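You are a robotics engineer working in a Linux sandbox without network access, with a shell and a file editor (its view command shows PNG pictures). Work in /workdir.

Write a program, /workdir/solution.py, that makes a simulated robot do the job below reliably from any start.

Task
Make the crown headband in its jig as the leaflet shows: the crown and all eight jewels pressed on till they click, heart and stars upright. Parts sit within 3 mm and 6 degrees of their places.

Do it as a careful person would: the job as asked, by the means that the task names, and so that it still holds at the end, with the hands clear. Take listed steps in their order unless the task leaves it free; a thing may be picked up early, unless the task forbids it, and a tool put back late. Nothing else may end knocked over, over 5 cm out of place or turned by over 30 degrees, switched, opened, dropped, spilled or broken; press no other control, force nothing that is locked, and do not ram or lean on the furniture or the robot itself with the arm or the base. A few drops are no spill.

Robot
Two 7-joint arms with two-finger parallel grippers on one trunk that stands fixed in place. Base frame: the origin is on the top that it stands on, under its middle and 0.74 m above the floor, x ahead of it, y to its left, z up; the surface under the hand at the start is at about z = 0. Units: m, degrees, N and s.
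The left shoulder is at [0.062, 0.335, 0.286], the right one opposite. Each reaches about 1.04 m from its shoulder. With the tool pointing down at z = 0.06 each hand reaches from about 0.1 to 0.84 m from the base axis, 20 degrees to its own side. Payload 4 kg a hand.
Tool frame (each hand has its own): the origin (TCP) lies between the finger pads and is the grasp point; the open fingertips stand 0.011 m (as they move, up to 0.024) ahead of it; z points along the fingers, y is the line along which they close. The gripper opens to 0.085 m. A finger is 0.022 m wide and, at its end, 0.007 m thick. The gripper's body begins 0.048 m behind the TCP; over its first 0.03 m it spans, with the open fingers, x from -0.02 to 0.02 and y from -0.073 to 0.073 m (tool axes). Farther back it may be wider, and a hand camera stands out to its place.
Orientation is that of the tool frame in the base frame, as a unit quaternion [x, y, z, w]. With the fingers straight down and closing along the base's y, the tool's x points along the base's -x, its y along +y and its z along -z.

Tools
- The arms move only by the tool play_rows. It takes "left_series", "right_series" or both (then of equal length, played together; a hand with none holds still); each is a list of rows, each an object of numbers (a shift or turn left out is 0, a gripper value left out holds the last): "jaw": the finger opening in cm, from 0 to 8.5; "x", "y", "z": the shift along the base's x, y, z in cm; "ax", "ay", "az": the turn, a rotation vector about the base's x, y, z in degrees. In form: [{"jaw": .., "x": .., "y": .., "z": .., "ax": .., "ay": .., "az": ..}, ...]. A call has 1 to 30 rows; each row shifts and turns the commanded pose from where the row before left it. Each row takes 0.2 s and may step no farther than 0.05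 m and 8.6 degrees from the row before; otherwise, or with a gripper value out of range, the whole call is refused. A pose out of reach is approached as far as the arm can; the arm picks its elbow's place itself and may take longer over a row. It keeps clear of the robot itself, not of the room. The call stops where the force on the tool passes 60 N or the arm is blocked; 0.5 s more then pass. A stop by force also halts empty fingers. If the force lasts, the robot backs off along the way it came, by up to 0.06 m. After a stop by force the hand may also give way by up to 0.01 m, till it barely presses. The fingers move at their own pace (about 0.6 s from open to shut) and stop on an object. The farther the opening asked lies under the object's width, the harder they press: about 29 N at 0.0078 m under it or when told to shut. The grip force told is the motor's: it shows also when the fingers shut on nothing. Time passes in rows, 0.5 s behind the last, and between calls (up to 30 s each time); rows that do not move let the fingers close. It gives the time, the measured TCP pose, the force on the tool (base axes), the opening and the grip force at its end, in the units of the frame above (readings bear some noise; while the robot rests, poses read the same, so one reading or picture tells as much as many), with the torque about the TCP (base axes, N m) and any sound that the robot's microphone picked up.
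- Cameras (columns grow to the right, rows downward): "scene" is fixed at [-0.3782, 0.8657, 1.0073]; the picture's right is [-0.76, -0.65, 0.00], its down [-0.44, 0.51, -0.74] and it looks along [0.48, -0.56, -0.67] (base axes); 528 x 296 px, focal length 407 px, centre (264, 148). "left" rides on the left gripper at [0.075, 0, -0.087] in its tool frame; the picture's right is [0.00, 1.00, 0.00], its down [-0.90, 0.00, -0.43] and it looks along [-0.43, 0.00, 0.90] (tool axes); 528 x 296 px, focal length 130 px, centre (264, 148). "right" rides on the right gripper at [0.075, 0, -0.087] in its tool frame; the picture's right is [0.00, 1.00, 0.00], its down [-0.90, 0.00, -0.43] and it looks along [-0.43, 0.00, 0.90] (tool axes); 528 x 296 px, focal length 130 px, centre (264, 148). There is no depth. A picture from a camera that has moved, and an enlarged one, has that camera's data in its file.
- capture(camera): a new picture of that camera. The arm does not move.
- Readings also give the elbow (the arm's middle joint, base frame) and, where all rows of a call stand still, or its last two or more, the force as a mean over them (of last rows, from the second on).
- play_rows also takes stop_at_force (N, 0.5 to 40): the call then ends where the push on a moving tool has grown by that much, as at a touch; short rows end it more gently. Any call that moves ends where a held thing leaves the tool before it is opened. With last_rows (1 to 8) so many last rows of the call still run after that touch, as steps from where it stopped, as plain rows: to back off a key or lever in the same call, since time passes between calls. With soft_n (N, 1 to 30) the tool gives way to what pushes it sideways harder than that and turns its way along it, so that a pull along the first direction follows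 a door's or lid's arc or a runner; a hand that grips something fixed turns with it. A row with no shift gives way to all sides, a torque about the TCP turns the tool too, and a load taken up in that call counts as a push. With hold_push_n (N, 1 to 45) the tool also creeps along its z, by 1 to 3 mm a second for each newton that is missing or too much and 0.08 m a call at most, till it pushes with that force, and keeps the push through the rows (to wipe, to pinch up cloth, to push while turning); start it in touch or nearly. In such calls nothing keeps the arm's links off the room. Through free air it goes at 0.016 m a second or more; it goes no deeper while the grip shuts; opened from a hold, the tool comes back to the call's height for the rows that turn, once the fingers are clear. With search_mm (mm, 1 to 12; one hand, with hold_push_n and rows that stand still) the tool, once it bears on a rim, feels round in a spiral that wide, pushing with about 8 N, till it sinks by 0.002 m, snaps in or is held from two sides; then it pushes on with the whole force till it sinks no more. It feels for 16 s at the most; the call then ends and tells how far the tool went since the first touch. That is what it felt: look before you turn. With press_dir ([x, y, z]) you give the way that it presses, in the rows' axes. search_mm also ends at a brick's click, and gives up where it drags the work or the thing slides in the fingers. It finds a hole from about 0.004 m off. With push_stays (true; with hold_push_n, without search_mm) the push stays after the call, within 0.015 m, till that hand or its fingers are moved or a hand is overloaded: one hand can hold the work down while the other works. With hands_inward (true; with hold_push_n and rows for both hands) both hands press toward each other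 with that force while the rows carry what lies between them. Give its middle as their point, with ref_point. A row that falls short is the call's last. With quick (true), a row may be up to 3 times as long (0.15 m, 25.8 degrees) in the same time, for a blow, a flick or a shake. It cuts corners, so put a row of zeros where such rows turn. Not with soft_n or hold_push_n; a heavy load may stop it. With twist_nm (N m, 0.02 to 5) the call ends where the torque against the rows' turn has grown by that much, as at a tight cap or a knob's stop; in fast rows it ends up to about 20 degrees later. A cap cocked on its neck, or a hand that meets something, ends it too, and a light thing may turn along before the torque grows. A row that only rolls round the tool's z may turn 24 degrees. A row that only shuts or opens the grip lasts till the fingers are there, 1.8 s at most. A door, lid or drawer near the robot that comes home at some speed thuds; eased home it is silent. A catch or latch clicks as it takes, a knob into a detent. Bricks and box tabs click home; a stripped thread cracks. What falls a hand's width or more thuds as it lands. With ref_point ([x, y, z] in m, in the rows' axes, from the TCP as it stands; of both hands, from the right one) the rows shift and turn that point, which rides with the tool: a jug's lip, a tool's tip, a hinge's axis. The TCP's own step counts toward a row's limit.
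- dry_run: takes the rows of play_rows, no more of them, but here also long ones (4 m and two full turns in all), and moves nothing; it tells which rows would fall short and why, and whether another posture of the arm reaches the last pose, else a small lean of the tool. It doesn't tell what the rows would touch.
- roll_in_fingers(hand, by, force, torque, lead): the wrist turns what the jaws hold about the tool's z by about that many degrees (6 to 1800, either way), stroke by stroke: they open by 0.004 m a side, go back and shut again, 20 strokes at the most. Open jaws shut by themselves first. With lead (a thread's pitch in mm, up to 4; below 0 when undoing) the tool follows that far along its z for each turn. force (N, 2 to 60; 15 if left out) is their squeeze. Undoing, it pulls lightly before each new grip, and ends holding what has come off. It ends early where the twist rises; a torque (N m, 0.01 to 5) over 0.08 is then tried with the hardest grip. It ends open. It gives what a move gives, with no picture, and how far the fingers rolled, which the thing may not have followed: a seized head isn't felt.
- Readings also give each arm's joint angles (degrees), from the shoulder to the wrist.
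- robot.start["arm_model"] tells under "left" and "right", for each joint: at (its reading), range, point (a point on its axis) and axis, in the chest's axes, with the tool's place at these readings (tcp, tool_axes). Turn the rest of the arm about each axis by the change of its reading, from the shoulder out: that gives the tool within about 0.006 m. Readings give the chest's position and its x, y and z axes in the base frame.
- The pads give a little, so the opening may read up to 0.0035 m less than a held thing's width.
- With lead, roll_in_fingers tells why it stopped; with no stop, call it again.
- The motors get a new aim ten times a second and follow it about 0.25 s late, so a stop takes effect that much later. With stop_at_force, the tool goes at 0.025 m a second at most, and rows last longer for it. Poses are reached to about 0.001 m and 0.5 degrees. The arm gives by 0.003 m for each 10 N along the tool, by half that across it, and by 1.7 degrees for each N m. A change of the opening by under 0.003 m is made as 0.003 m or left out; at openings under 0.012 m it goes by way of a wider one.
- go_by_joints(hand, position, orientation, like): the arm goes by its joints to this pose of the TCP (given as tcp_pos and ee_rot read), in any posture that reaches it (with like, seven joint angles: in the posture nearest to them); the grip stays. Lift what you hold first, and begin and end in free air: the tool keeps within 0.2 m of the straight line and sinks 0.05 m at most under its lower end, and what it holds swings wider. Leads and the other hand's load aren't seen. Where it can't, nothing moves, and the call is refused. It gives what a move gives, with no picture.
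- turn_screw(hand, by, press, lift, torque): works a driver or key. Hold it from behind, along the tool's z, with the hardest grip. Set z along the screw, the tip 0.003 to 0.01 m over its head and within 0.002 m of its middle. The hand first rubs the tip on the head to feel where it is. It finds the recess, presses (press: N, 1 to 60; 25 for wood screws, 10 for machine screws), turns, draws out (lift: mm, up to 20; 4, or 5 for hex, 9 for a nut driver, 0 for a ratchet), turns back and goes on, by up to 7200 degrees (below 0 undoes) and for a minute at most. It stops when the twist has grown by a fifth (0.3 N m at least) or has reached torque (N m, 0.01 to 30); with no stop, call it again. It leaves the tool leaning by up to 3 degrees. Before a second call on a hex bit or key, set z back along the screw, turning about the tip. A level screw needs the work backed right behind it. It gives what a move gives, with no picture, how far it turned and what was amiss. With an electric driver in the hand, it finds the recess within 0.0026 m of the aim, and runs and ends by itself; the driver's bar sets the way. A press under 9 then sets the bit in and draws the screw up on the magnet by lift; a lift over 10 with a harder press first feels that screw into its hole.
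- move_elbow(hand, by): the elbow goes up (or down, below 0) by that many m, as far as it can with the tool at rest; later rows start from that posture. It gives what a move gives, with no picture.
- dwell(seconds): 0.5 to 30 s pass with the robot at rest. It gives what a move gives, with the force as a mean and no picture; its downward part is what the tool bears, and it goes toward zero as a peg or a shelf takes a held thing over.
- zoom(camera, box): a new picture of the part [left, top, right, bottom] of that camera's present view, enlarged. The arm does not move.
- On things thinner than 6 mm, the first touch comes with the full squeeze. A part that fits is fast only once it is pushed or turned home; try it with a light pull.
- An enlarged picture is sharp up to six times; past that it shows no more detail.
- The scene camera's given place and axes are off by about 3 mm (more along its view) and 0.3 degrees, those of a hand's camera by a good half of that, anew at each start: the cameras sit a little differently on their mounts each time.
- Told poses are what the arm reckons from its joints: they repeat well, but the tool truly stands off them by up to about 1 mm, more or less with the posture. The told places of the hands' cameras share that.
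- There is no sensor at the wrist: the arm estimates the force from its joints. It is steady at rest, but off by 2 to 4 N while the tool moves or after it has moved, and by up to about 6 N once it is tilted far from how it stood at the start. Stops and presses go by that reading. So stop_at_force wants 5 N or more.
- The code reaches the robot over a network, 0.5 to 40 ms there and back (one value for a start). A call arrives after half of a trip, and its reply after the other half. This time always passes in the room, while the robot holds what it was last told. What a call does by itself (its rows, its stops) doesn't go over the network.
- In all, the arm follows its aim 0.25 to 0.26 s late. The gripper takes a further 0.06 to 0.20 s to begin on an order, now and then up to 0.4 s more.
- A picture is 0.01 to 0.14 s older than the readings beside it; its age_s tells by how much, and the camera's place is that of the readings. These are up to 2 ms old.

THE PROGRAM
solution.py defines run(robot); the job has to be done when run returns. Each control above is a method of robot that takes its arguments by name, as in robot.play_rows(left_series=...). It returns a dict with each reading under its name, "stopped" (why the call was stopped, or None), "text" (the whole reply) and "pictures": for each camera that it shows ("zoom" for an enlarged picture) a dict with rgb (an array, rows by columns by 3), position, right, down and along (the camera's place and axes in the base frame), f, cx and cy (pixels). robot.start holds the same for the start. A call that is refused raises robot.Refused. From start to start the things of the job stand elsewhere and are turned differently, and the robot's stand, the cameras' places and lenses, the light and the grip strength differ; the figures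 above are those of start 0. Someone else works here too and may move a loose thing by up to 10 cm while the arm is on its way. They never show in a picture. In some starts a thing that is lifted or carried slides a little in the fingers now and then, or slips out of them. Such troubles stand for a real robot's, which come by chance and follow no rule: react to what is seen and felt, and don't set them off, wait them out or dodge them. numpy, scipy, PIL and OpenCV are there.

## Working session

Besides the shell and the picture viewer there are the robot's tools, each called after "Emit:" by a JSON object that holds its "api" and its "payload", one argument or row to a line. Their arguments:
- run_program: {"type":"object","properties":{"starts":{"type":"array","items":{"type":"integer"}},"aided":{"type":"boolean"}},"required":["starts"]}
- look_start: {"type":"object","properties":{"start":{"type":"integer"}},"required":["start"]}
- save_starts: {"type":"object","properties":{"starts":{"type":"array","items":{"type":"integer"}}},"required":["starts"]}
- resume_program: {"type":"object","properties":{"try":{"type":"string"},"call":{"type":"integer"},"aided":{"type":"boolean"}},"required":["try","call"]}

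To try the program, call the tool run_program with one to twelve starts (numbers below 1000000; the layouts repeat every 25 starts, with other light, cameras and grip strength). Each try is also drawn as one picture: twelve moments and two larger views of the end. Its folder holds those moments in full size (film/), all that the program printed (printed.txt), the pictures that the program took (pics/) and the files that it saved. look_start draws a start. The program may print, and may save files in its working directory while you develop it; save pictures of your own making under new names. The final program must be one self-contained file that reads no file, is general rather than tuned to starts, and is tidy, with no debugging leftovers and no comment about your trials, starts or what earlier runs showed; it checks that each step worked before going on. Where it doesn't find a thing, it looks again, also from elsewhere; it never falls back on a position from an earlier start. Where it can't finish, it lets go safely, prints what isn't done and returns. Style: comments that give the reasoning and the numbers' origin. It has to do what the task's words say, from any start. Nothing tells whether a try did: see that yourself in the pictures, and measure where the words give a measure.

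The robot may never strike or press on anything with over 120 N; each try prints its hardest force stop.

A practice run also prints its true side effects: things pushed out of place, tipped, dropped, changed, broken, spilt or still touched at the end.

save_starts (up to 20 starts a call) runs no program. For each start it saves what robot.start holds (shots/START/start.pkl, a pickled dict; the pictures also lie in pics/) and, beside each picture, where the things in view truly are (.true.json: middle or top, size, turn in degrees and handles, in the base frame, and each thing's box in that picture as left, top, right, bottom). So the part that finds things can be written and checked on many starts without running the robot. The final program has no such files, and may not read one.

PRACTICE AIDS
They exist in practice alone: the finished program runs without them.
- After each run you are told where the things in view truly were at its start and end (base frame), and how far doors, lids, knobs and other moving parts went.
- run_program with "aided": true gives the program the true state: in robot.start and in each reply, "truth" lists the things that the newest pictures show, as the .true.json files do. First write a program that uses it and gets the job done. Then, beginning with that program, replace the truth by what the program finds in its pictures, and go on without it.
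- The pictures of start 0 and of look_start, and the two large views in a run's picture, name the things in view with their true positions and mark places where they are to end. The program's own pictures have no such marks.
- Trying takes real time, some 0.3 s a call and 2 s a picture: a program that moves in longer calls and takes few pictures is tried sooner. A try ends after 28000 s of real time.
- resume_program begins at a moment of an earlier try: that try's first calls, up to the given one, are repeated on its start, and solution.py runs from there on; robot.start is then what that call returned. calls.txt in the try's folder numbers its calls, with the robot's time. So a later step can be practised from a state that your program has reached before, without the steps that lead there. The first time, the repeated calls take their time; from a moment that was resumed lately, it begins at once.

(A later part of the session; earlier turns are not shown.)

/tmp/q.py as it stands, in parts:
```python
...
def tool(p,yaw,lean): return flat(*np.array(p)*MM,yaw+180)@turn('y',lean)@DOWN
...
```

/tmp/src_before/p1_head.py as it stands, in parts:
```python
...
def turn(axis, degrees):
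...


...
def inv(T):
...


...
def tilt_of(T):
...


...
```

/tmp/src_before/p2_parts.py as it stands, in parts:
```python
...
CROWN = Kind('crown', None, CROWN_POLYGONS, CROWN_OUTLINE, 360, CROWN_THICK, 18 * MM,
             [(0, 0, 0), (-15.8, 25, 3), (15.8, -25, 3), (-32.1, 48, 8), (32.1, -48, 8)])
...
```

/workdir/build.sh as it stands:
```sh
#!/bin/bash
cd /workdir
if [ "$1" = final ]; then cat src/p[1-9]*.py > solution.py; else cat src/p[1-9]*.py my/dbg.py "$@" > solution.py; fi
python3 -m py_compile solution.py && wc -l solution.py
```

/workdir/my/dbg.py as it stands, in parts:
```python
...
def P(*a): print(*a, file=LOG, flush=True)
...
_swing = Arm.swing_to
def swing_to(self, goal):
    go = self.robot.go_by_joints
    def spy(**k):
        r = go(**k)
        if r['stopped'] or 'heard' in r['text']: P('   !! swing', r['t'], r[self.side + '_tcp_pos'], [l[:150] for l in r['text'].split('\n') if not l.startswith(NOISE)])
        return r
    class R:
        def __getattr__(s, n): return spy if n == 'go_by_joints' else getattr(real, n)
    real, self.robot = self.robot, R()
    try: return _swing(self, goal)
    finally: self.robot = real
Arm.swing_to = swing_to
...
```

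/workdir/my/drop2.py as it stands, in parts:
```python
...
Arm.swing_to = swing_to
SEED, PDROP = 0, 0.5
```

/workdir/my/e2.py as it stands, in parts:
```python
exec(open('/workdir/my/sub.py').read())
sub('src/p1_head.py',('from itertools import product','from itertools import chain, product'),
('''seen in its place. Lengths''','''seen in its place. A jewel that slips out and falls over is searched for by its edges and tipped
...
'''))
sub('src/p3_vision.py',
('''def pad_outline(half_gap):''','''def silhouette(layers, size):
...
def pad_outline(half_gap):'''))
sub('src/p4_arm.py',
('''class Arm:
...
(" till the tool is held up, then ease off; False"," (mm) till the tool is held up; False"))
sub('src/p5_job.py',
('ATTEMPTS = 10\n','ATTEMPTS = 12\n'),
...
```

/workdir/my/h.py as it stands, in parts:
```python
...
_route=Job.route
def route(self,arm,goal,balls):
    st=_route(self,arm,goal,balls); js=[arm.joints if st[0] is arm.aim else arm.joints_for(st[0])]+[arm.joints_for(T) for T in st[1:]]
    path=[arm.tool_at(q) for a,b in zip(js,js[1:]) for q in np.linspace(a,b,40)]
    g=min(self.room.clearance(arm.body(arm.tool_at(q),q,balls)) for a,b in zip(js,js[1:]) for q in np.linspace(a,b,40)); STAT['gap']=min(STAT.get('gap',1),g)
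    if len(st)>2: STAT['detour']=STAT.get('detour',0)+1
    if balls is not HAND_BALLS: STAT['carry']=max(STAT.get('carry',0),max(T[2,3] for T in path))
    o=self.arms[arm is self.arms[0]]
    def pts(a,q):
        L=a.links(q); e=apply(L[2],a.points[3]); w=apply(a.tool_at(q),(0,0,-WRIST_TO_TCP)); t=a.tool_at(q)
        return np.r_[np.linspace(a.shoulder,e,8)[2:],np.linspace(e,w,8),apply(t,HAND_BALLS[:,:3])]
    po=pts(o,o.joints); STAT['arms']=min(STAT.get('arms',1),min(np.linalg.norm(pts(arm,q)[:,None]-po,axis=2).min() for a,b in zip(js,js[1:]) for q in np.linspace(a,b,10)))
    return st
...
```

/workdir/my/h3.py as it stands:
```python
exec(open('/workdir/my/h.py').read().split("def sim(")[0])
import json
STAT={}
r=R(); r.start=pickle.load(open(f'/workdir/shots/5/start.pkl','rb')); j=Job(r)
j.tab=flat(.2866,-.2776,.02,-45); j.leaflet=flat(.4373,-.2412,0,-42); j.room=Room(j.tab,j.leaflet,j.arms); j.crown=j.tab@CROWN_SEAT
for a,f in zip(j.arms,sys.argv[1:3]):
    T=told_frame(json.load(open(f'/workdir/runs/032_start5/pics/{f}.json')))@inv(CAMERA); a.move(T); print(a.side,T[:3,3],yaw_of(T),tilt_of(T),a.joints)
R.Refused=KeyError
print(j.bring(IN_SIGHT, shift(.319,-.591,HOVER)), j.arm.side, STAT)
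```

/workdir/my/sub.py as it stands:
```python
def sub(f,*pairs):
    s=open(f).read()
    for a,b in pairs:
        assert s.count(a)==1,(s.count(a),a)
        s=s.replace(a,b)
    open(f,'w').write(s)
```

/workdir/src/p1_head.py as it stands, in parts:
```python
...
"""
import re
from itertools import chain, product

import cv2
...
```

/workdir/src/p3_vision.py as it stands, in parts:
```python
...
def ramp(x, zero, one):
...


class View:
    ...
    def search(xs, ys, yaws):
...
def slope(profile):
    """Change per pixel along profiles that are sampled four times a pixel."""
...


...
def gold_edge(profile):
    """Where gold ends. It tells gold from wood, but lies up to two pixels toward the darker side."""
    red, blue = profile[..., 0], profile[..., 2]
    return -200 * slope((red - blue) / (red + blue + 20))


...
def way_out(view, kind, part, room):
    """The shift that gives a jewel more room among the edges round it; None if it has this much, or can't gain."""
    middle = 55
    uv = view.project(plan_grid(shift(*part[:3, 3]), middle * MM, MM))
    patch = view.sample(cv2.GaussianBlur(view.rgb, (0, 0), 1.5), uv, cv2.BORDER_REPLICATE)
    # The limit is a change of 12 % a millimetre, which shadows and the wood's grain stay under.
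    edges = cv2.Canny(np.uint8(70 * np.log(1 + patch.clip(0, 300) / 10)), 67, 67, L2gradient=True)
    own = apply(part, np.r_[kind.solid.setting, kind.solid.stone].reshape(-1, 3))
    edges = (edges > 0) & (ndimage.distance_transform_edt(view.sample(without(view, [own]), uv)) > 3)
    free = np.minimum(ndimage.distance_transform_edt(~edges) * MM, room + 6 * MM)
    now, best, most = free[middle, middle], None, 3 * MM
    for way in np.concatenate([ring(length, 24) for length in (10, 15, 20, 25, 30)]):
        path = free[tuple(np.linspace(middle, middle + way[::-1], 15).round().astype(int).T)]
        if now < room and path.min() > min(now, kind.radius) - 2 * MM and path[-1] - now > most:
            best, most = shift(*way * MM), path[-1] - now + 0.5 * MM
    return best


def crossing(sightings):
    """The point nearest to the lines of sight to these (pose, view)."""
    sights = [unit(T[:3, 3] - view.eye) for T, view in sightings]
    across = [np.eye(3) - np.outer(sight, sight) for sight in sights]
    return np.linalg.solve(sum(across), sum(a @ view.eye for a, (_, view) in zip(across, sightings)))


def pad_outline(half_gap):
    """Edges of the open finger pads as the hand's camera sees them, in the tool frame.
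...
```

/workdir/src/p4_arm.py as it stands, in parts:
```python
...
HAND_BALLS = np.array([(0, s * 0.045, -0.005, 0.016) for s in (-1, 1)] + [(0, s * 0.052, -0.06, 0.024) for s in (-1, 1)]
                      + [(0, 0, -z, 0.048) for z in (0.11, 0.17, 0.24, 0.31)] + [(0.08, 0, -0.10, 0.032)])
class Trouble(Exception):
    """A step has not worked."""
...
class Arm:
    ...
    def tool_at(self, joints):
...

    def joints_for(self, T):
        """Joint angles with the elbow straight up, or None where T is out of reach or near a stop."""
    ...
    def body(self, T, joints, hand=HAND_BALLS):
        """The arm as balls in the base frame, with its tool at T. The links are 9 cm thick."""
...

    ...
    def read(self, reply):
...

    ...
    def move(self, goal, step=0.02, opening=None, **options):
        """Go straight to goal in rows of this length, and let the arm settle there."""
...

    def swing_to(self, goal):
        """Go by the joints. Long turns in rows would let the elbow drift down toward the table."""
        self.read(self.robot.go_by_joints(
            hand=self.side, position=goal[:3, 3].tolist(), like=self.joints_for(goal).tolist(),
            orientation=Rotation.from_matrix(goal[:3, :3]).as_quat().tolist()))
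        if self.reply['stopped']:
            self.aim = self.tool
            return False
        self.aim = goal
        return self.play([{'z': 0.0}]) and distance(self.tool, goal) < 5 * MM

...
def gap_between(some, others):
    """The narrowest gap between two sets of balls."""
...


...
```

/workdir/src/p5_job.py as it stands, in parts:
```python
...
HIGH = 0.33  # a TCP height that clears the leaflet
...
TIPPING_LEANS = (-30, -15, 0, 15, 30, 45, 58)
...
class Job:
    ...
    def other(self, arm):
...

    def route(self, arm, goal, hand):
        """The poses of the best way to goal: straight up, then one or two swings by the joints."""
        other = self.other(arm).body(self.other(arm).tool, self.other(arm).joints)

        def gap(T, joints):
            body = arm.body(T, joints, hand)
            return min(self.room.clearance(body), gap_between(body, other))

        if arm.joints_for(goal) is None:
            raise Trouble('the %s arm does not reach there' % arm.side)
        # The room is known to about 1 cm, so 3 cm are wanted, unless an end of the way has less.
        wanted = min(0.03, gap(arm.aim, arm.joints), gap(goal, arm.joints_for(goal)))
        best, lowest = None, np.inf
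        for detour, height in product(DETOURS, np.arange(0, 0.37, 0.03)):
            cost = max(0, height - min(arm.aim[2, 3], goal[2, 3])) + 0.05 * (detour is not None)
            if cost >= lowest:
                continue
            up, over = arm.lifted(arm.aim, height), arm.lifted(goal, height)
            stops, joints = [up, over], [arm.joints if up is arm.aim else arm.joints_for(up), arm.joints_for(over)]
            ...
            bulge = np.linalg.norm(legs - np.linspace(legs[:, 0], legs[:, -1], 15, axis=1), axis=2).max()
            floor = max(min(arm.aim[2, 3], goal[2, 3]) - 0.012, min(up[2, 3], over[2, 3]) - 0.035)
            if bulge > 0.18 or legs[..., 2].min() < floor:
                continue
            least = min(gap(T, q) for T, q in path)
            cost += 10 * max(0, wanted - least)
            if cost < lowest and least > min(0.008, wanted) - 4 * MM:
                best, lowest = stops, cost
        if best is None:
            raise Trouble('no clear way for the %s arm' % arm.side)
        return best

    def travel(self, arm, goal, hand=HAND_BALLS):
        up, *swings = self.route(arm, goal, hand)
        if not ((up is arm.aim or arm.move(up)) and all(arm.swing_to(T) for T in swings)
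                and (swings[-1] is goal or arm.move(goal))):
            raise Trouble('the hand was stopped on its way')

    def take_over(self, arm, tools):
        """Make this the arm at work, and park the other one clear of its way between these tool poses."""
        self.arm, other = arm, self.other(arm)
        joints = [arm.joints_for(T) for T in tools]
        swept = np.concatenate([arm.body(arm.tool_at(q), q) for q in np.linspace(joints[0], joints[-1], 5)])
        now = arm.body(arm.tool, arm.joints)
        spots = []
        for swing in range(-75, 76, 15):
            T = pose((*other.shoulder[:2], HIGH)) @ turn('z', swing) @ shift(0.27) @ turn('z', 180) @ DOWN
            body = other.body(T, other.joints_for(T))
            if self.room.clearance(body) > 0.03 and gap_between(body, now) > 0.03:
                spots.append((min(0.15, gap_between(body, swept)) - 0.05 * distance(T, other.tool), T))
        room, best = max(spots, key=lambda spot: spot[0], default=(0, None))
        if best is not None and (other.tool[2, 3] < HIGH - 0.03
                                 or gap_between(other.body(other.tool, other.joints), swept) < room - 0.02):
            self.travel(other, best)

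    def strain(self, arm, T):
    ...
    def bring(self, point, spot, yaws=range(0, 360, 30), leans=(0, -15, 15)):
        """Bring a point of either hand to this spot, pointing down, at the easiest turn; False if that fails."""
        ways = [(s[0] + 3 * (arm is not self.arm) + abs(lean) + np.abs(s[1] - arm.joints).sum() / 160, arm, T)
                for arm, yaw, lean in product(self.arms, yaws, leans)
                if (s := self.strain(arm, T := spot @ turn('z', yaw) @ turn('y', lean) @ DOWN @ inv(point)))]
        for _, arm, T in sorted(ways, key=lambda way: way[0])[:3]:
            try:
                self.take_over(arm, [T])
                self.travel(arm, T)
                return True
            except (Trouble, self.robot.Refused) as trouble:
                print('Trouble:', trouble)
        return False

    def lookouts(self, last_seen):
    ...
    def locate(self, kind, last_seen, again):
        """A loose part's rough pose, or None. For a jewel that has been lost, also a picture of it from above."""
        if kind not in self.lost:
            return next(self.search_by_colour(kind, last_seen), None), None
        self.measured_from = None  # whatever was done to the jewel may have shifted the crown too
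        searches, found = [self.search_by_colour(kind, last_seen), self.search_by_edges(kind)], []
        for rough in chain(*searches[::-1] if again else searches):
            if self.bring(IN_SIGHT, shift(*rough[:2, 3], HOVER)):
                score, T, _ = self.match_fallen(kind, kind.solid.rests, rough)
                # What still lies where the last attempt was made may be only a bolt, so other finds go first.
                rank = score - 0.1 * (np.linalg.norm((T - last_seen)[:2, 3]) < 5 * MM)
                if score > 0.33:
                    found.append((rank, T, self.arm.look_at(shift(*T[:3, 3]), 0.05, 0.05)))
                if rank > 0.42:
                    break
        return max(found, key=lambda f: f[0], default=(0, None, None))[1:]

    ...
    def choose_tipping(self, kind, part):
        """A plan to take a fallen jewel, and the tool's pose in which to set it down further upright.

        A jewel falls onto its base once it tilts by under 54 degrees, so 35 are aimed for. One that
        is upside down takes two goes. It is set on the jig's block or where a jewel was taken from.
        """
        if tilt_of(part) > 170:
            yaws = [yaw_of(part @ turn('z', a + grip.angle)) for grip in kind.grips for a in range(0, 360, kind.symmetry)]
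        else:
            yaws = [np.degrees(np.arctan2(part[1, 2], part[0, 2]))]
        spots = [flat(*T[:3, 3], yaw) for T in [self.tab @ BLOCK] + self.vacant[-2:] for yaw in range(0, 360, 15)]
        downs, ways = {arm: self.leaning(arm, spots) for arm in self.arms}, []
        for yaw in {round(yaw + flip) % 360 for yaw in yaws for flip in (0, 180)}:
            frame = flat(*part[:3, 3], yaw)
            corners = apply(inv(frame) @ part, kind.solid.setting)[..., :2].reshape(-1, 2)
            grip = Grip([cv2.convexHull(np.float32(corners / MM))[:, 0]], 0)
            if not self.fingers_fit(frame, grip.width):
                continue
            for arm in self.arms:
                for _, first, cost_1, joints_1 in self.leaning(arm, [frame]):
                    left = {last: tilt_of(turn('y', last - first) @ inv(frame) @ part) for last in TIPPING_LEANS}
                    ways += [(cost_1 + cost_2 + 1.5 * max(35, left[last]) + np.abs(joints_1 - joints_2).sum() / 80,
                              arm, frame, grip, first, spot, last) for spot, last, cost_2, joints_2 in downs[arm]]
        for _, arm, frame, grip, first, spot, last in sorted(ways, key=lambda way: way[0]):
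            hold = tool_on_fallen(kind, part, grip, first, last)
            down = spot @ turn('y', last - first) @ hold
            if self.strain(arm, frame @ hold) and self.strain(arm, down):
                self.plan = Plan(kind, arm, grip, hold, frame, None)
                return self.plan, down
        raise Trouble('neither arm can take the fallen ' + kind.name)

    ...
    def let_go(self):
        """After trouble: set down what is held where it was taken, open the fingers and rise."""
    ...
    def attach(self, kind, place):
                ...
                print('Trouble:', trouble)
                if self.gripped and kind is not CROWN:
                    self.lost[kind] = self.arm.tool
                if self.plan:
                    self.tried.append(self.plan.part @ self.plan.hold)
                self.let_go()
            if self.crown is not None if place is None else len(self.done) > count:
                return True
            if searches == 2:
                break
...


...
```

```bash
cd /workdir && cp -r src src_v32 && cat > /tmp/e.py <<'E'
exec(open('/workdir/my/sub.py').read())
sub('src/p3_vision.py',('''    """Where gold ends. It tells gold from wood, but lies up to two pixels toward the darker side."""
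    red, blue = profile[..., 0], profile[..., 2]
    return -200 * slope((red - blue) / (red + blue + 20))
''','''    """Where gold ends, burnt out or not. It tells gold from wood, but lies up to two pixels toward the darker side."""
    red, blue, burnt = profile[..., 0], profile[..., 2], ramp(profile[..., :2].min(axis=2), 215, 235)
    return -200 * slope(np.maximum((red - blue) / (red + blue + 20), 0.5 * burnt))
'''))
sub('src/p4_arm.py',('''    def swing_to(self, goal):
        """Go by the joints. Long turns in rows would let the elbow drift down toward the table."""
        self.read(self.robot.go_by_joints(
            hand=self.side, position=goal[:3, 3].tolist(), like=self.joints_for(goal).tolist(),
            orientation=Rotation.from_matrix(goal[:3, :3]).as_quat().tolist()))
        if self.reply['stopped']:
''','''    def swing_to(self, goal, joints, halvings=2):
        """Go by the joints. Long turns in rows would let the elbow drift down toward the table."""
        try:
            self.read(self.robot.go_by_joints(hand=self.side, position=goal[:3, 3].tolist(), like=joints.tolist(),
                                              orientation=Rotation.from_matrix(goal[:3, :3]).as_quat().tolist()))
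        except self.robot.Refused:
            if not halvings:
                raise
            # The robot's planner may miss a way that it does find piece by piece.
            middle = (self.joints + joints) / 2
            return self.swing_to(self.tool_at(middle), middle, halvings - 1) and self.swing_to(goal, joints, halvings - 1)
        if self.reply['stopped']:
'''))
sub('src/p5_job.py',
('''        """The poses of the best way to goal: straight up, then one or two swings by the joints."""''',
 '''        """The poses of the best way to goal, or None: straight up, then one or two swings by the joints."""'''),
('''        if arm.joints_for(goal) is None:
            raise Trouble('the %s arm does not reach there' % arm.side)
''','''        if arm.joints_for(goal) is None:
            return None
'''),
('''        if best is None:
            raise Trouble('no clear way for the %s arm' % arm.side)
        return best

    def travel(self, arm, goal, hand=HAND_BALLS):
        up, *swings = self.route(arm, goal, hand)
        if not ((up is arm.aim or arm.move(up)) and all(arm.swing_to(T) for T in swings)
                and (swings[-1] is goal or arm.move(goal))):
            raise Trouble('the hand was stopped on its way')
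''','''        return best

    def travel(self, arm, goal, hand=HAND_BALLS):
        stops = self.route(arm, goal, hand)
        if stops is None:
            raise Trouble('no clear way for the %s arm' % arm.side)
        up, *swings = stops
        if not ((up is arm.aim or arm.move(up)) and all(arm.swing_to(T, arm.joints_for(T)) for T in swings)
                and (swings[-1] is goal or arm.move(goal))):
            raise Trouble('the hand was stopped on its way')
'''),
('''    def route(self, arm, goal, hand):''','''    def route(self, arm, goal, hand=HAND_BALLS):'''),
('''        room, best = max(spots, key=lambda spot: spot[0], default=(0, None))
        if best is not None and (other.tool[2, 3] < HIGH - 0.03
                                 or gap_between(other.body(other.tool, other.joints), swept) < room - 0.02):
            self.travel(other, best)
''','''        gap = gap_between(other.body(other.tool, other.joints), swept)
        for room, T in sorted(spots, key=lambda spot: -spot[0]):
            if other.tool[2, 3] > HIGH - 0.03 and gap > room - 0.02:
                break
            if self.route(other, T):
                self.travel(other, T)
                break
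'''),
('''        for _, arm, T in sorted(ways, key=lambda way: way[0])[:3]:
            try:
                self.take_over(arm, [T])
                self.travel(arm, T)
                return True
            except (Trouble, self.robot.Refused) as trouble:
                print('Trouble:', trouble)
        return False
''','''        for _, arm, T in sorted(ways, key=lambda way: way[0])[:4]:
            with suppress(Trouble, self.robot.Refused):
                self.take_over(arm, [T])
                self.travel(arm, T)
                return True
        return False
'''),
('''                    left = {last: tilt_of(turn('y', last - first) @ inv(frame) @ part) for last in TIPPING_LEANS}
                    ways += [(cost_1 + cost_2 + 1.5 * max(35, left[last]) + np.abs(joints_1 - joints_2).sum() / 80,
''','''                    tilts = {last: tilt_of(turn('y', last - first) @ inv(frame) @ part) for last in TIPPING_LEANS}
                    left = {last: max(35, tilt) + 40 * (50 < tilt < 75) for last, tilt in tilts.items()}
                    ways += [(cost_1 + cost_2 + 1.5 * left[last] + np.abs(joints_1 - joints_2).sum() / 80,
'''),
('''        A jewel falls onto its base once it tilts by under 54 degrees, so 35 are aimed for. One that
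        is upside down takes two goes. It is set on the jig's block or where a jewel was taken from.
''','''        A jewel falls onto its base once it tilts by under 54 degrees, so 35 are aimed for. From a little
        more it topples back and may roll right over. One that is upside down takes two goes. It is set
        on the jig's block or where a jewel was taken from.
'''),
('''                if self.gripped and kind is not CROWN:
                    self.lost[kind] = self.arm.tool
                if self.plan:
                    self.tried.append(self.plan.part @ self.plan.hold)
                self.let_go()
''','''                if self.plan:
                    self.tried.append(self.plan.part @ self.plan.hold)
                self.let_go()
                if self.gripped and kind is not CROWN:
                    self.lost[kind] = self.arm.tool
'''))
sub('src/p1_head.py',('import re\n','import re\nfrom contextlib import suppress\n'))
sub('my/dbg.py',('def swing_to(self, goal):\n    go =','def swing_to(self, goal, *a):\n    go ='),('    try: return _swing(self, goal)\n','    if a[1:]: P("   halved", a[1])\n    try: return _swing(self, goal, *a)\n'))
s=open('my/drop2.py').read(); i=s.index('_sw2 = '); k=s.index('SEED, PDROP =')
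open('my/drop2.py','w').write(s[:i]+s[k:])
sub('my/h.py',('''def route(self,arm,goal,balls):
    st=_route(self,arm,goal,balls); js''','''def route(self,arm,goal,balls=HAND_BALLS):
    st=_route(self,arm,goal,balls)
    if st is None: return None
    js'''))
E
python3 /tmp/e.py && ./build.sh && python3 my/h3.py 698_left 699_right && bash my/hh.sh 0 | cut -c1-220
```

```text
1760 solution.py
left [ 0.32 -0.58  0.08] -90.30684592340515 121.95915189558343 [ 68.17  76.82   0.    39.13 -67.43  20.01  78.27]
right [ 0.25 -0.52  0.33] -45.24523698217594 179.93405908988288 [-44.86  -5.23  -0.   107.18  -0.05  78.01  -0.37]
True right {'gap': np.float64(0.0356754944075197), 'detour': 2, 'arms': np.float64(0.05139745173259275)}
0 r1/12/45 r0/0/39 r0/0/45 r0/6/40 r0/0/42 r0/3/52 r0/0/36 r0/0/53 r0/0/43 {'gap': 0.035, 'arms': 0.153, 'carry': 0.083}
1 l0/0/38 r0/3/53 r0/6/49 r0/0/54 r0/0/49 r0/0/50 r0/0/58 r0/3/42 r0/0/62 {'gap': 0.029, 'arms': 0.191, 'carry': 0.082}
2 r0/0/42 l0/0/44 l0/0/55 l0/3/28 l0/0/48 l0/0/43 l0/0/43 l0/3/47 l0/0/39 {'gap': 0.026, 'arms': 0.136, 'carry': 0.083}
3 r0/0/36 l0/0/40 l0/0/47 l0/0/25 l0/0/39 l0/0/40 l0/0/49 l0/3/45 l0/0/26 {'gap': 0.025, 'arms': 0.149, 'carry': 0.081}
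4 l0/0/40 r0/3/52 r0/6/50 r0/0/53 r0/0/33 r0/0/38 r0/0/50 r0/3/34 r0/0/62 {'gap': 0.036, 'arms': 0.211, 'detour': 1.0, 'carry': 0.082}
5 l2/0/20 r0/3/55 r0/6/60 r0/0/50 r0/0/36 r0/0/47 r0/0/49 r0/3/47 r0/0/62 {'gap': 0.019, 'arms': 0.146, 'detour': 2.0, 'carry': 0.082}
6 r0/0/46 l0/0/36 l0/0/46 l0/0/46 l0/0/37 l0/0/45 l0/0/45 r0/0/39 l0/0/43 {'gap': 0.031, 'arms': 0.158, 'carry': 0.081}
7 l0/0/31 r0/3/54 r0/6/54 r0/0/54 r0/0/49 r0/0/51 r0/0/61 r0/3/44 r0/0/63 {'gap': 0.025, 'arms': 0.17, 'detour': 1.0, 'carry': 0.082}
8 l0/0/35 r0/3/48 r0/6/49 r0/0/46 r0/0/41 r0/0/43 r0/0/57 r0/3/37 r0/0/59 {'gap': 0.027, 'arms': 0.193, 'detour': 1.0, 'carry': 0.082}
9 l2/0/29 r0/3/57 r0/6/62 r0/0/50 r0/0/38 r0/0/47 r0/0/52 r0/3/51 r0/0/62 {'gap': 0.034, 'arms': 0.179, 'detour': 3.0, 'carry': 0.082}
10 l0/0/20 r0/3/54 r0/6/59 r0/0/47 r0/0/57 r0/0/49 r0/0/61 r0/3/48 r0/0/60 {'gap': 0.03, 'arms': 0.224, 'detour': 1.0, 'carry': 0.082}
11 l0/0/25 r0/3/47 r0/6/53 r0/0/42 r0/0/46 r0/0/36 r0/0/34 r0/3/37 r0/0/47 {'gap': 0.03, 'arms': 0.16, 'detour': 2.0, 'carry': 0.082}
12 l2/0/36 r0/3/56 r0/6/54 r0/0/56 r0/0/53 r0/0/52 r0/0/61 r0/3/46 r0/0/64 {'gap': 0.032, 'arms': 0.192, 'carry': 0.082}
13 l2/0/38 r1/6/56 r0/12/57 r0/9/48 r0/0/57 r0/3/50 r0/0/63 r0/6/45 r0/0/63 {'gap': 0.031, 'arms': 0.203, 'carry': 0.082}
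14 l0/0/3 r0/3/46 r0/6/44 r0/0/47 r0/0/38 r0/0/43 r0/0/53 r0/3/37 r0/0/58 {'gap': 0.002, 'arms': 0.164, 'carry': 0.082}
15 l0/0/35 r0/3/51 r0/6/52 r0/0/49 r0/0/40 r0/0/47 r0/0/59 r0/3/41 r0/0/61 {'gap': 0.028, 'arms': 0.18, 'detour': 2.0, 'carry': 0.082}
16 r0/0/40 l0/0/44 l0/0/49 l0/3/33 l0/0/41 l0/0/36 l0/0/51 l0/3/42 l0/0/20 {'gap': 0.03, 'arms': 0.172, 'carry': 0.081}
17 r0/0/41 l0/0/50 l0/0/54 l0/0/24 l0/0/61 l0/0/65 l0/0/51 l0/0/66 l0/0/49 {'gap': 0.023, 'arms': 0.126, 'carry': 0.083}
18 l0/3/14 r0/3/57 r0/6/57 r0/0/55 r0/0/51 r0/0/53 r0/0/63 r0/3/48 r0/0/65 {'gap': 0.013, 'arms': 0.175, 'detour': 1.0, 'carry': 0.082}
19 l0/0/45 r0/3/54 r0/6/58 r0/0/50 r0/0/55 r0/0/49 r0/0/61 r0/3/46 r0/0/62 {'gap': 0.035, 'arms': 0.21, 'detour': 1.0, 'carry': 0.082}
20 l0/0/33 r0/3/48 r0/6/44 r0/0/51 r0/0/34 r0/0/45 r0/0/40 r0/3/36 r0/0/50 {'gap': 0.025, 'arms': 0.144, 'carry': 0.126}
21 l0/0/35 r0/3/53 r0/6/58 r0/0/47 r0/0/54 r0/0/48 r0/0/60 r0/3/45 r0/0/60 {'gap': 0.028, 'arms': 0.144, 'carry': 0.082}
22 l0/0/39 r0/3/45 r0/6/39 r0/0/49 r0/0/40 r0/0/42 r0/0/51 r0/3/39 r0/0/57 {'gap': 0.035, 'arms': 0.211, 'carry': 0.082}
23 l0/0/46 r0/3/61 r0/6/65 r0/0/56 r0/0/63 r0/0/57 r0/0/66 r0/3/56 r0/0/65 {'gap': 0.036, 'arms': 0.223, 'carry': 0.082}
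24 l0/0/20 r0/3/54 r0/6/54 r0/0/51 r0/0/50 r0/0/49 r0/0/61 r0/3/44 r0/0/62 {'gap': 0.019, 'arms': 0.149, 'detour': 1.0, 'carry': 0.082}
```

```bash
cd /workdir && python3 - <<'E'
import glob,re
for f in sorted(glob.glob('runs/03[012]_*/log.txt')):
    L=open(f).read().split('\n'); out=[]
    for i,l in enumerate(L):
        if l.startswith('==') and 'TILT 0' in l:
            p=[float(x) for x in re.search(r'\[(.*?)\]',l).group(1).split()]
            sc=[float(m.group(1)) for k in range(max(0,i-60),i) if (m:=re.search(r'solid#\d+ ([\d.]+) \[(.*?)\] tilt 0 spread 0.007',L[k])) and abs(float(m.group(2).split()[0])-p[0])<.2 and abs(float(m.group(2).split()[1])-p[1])<.2]
            nxt=next((x for x in L[i+1:i+60] if 'picked' in x or 'TROUBLE' in x or 'dragged' in x),'')
            out.append(f"{l.split()[1][:3]}{sc[-1:]}{'' if 'picked' in nxt else nxt.strip()[:45]}")
    print(f.split('/')[1],*out)
E
```

```text
030_start1 blu[0.77] blu[0.68]dragged t=454.7 blu[0.68] blu[0.72] pur[0.34]TROUBLE pick Trouble('neither arm can take th pur[0.84]
030_start12 red[0.78] blu[0.74]dragged t=938.2 blu[0.71] pur[0.78]dragged t=1117.0 pur[0.81] pin[0.71] gre[0.5]TROUBLE pick Trouble('the green round jewel i gre[0.52]dragged t=1440.1 gre[0.8]
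030_start13 pin[0.8] gre[0.82]
030_start2 red[0.86]
030_start20 red[0.8]TROUBLE pick Trouble('something is in the way red[0.79]dragged t=291.0 red[0.78] pin[0.87] pin[0.84]
030_start5 blu[0.74] blu[0.78] pur[0.78] pin[0.69] gre[0.67]dragged t=1544.5 gre[0.72]
031_start12
032_start12 red[0.79] blu[0.7] blu[0.76]
032_start13 pin[0.82] gre[0.69]dragged t=537.8 gre[0.68] gre[0.79] gre[0.86]
032_start20 red[0.36]dragged t=743.8
032_start5 blu[0.78] blu[0.74] pur[0.93] pin[0.73]dragged t=979.5 pin[0.87] gre[0.86]dragged t=1142.1 gre[0.81]
```

```bash
cd /workdir && cat > /tmp/e.py <<'E'
exec(open('/workdir/my/sub.py').read())
sub('src/p5_job.py',
('''                # What still lies where the last attempt was made may be only a bolt, so other finds go first.
''','''                score -= 0.1 * (tilt_of(T) < 45)  # upright it shows all its colour, and has to score higher
                # What still lies where the last attempt was made may be only a bolt, so other finds go first.
'''))
E
python3 /tmp/e.py && (OMP_NUM_THREADS=1 python3 my/h2.py 1 0 1 2 5 13 > /tmp/a & OMP_NUM_THREADS=1 python3 my/h2.py 2 3 12 16 20 24 > /tmp/b; wait; cat /tmp/a /tmp/b | cut -c1-230); ./build.sh
```

```text
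0 re90>32rB bl180>92l>30l bl180>92l>30l pu180>92l>30l pi90>30rB pi141>81rB>32rB gr180>92r>30l gr90>30l {'gap': 0.026, 'arms': 0.1, 'carry': 0.18, 'detour': 13.0} 0.5s
1 re90>47l bl90>32r bl90>30lB pu180>92r>30r pi141>81r>30r pi90>30r gr180>92r>30r gr180>92l>30r {'gap': 0.034, 'arms': 0.148, 'carry': 0.12, 'detour': 5.0} 1.0s
2 re90>30l bl180>92l>32l !bl90neith pu180>92l>32l pi180>92l>32l pi180>92l>32l gr180>92l>45rB gr180>92l>45rB {'gap': 0.004, 'arms': 0.116, 'carry': 0.096, 'detour': 13.0} 1.1s
5 re180>105lB>45l bl90>30lB bl180>92lB>32l pu90>30lB pi180>92r>30r pi180>92l>30r gr90>30r gr90>90r>75r>32r {'gap': 0.032, 'arms': 0.122, 'detour': 5.0, 'carry': 0.12} 1.1s
13 re90>30r bl90>30r bl90>30rB pu180>92l>30r pi141>83r>30r pi90>30l gr141>81lB>47l gr180>92l>30r {'gap': 0.017, 'arms': 0.144, 'carry': 0.12, 'detour': 7.0} 0.9s
3 re90>30l bl180>92l>32l bl90>30l pu90>30l pi141>83l>32l pi141>83l>32l gr180>92l>32l gr90>30l {'gap': 0.03, 'arms': 0.124, 'carry': 0.21, 'detour': 18.0} 0.7s
12 re90>30r bl90>30lB bl180>92r>45r pu90>90r>32r pi90>30r pi180>92l>30r gr180>92l>30r gr180>92l>30r {'gap': 0.023, 'arms': 0.109, 'carry': 0.12, 'detour': 5.0} 1.5s
16 !re90neith bl90>30rB bl180>92l>30rB pu90>30rB pi180>92l>32l pi180>92l>32l gr180>92l>47l gr180>92l>30l {'gap': 0.012, 'arms': 0.091, 'carry': 0.12, 'detour': 6.0} 1.8s
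20 re180>92r>30r bl90>30r bl180>92r>30r pu180>92r>30r pi180>92r>30r pi141>83lB>32l gr141>81r>30r gr180>92r>30r {'gap': 0.009, 'arms': 0.145, 'carry': 0.12, 'detour': 9.0} 1.2s
24 re90>32lB bl90>30r bl180>92lB>32l pu141>81r>32lB pi180>92r>32r pi90>30r gr141>81r>30r gr141>81lB>32l {'gap': 0.026, 'arms': 0.092, 'carry': 0.135, 'detour': 4.0} 0.9s
1761 solution.py
```

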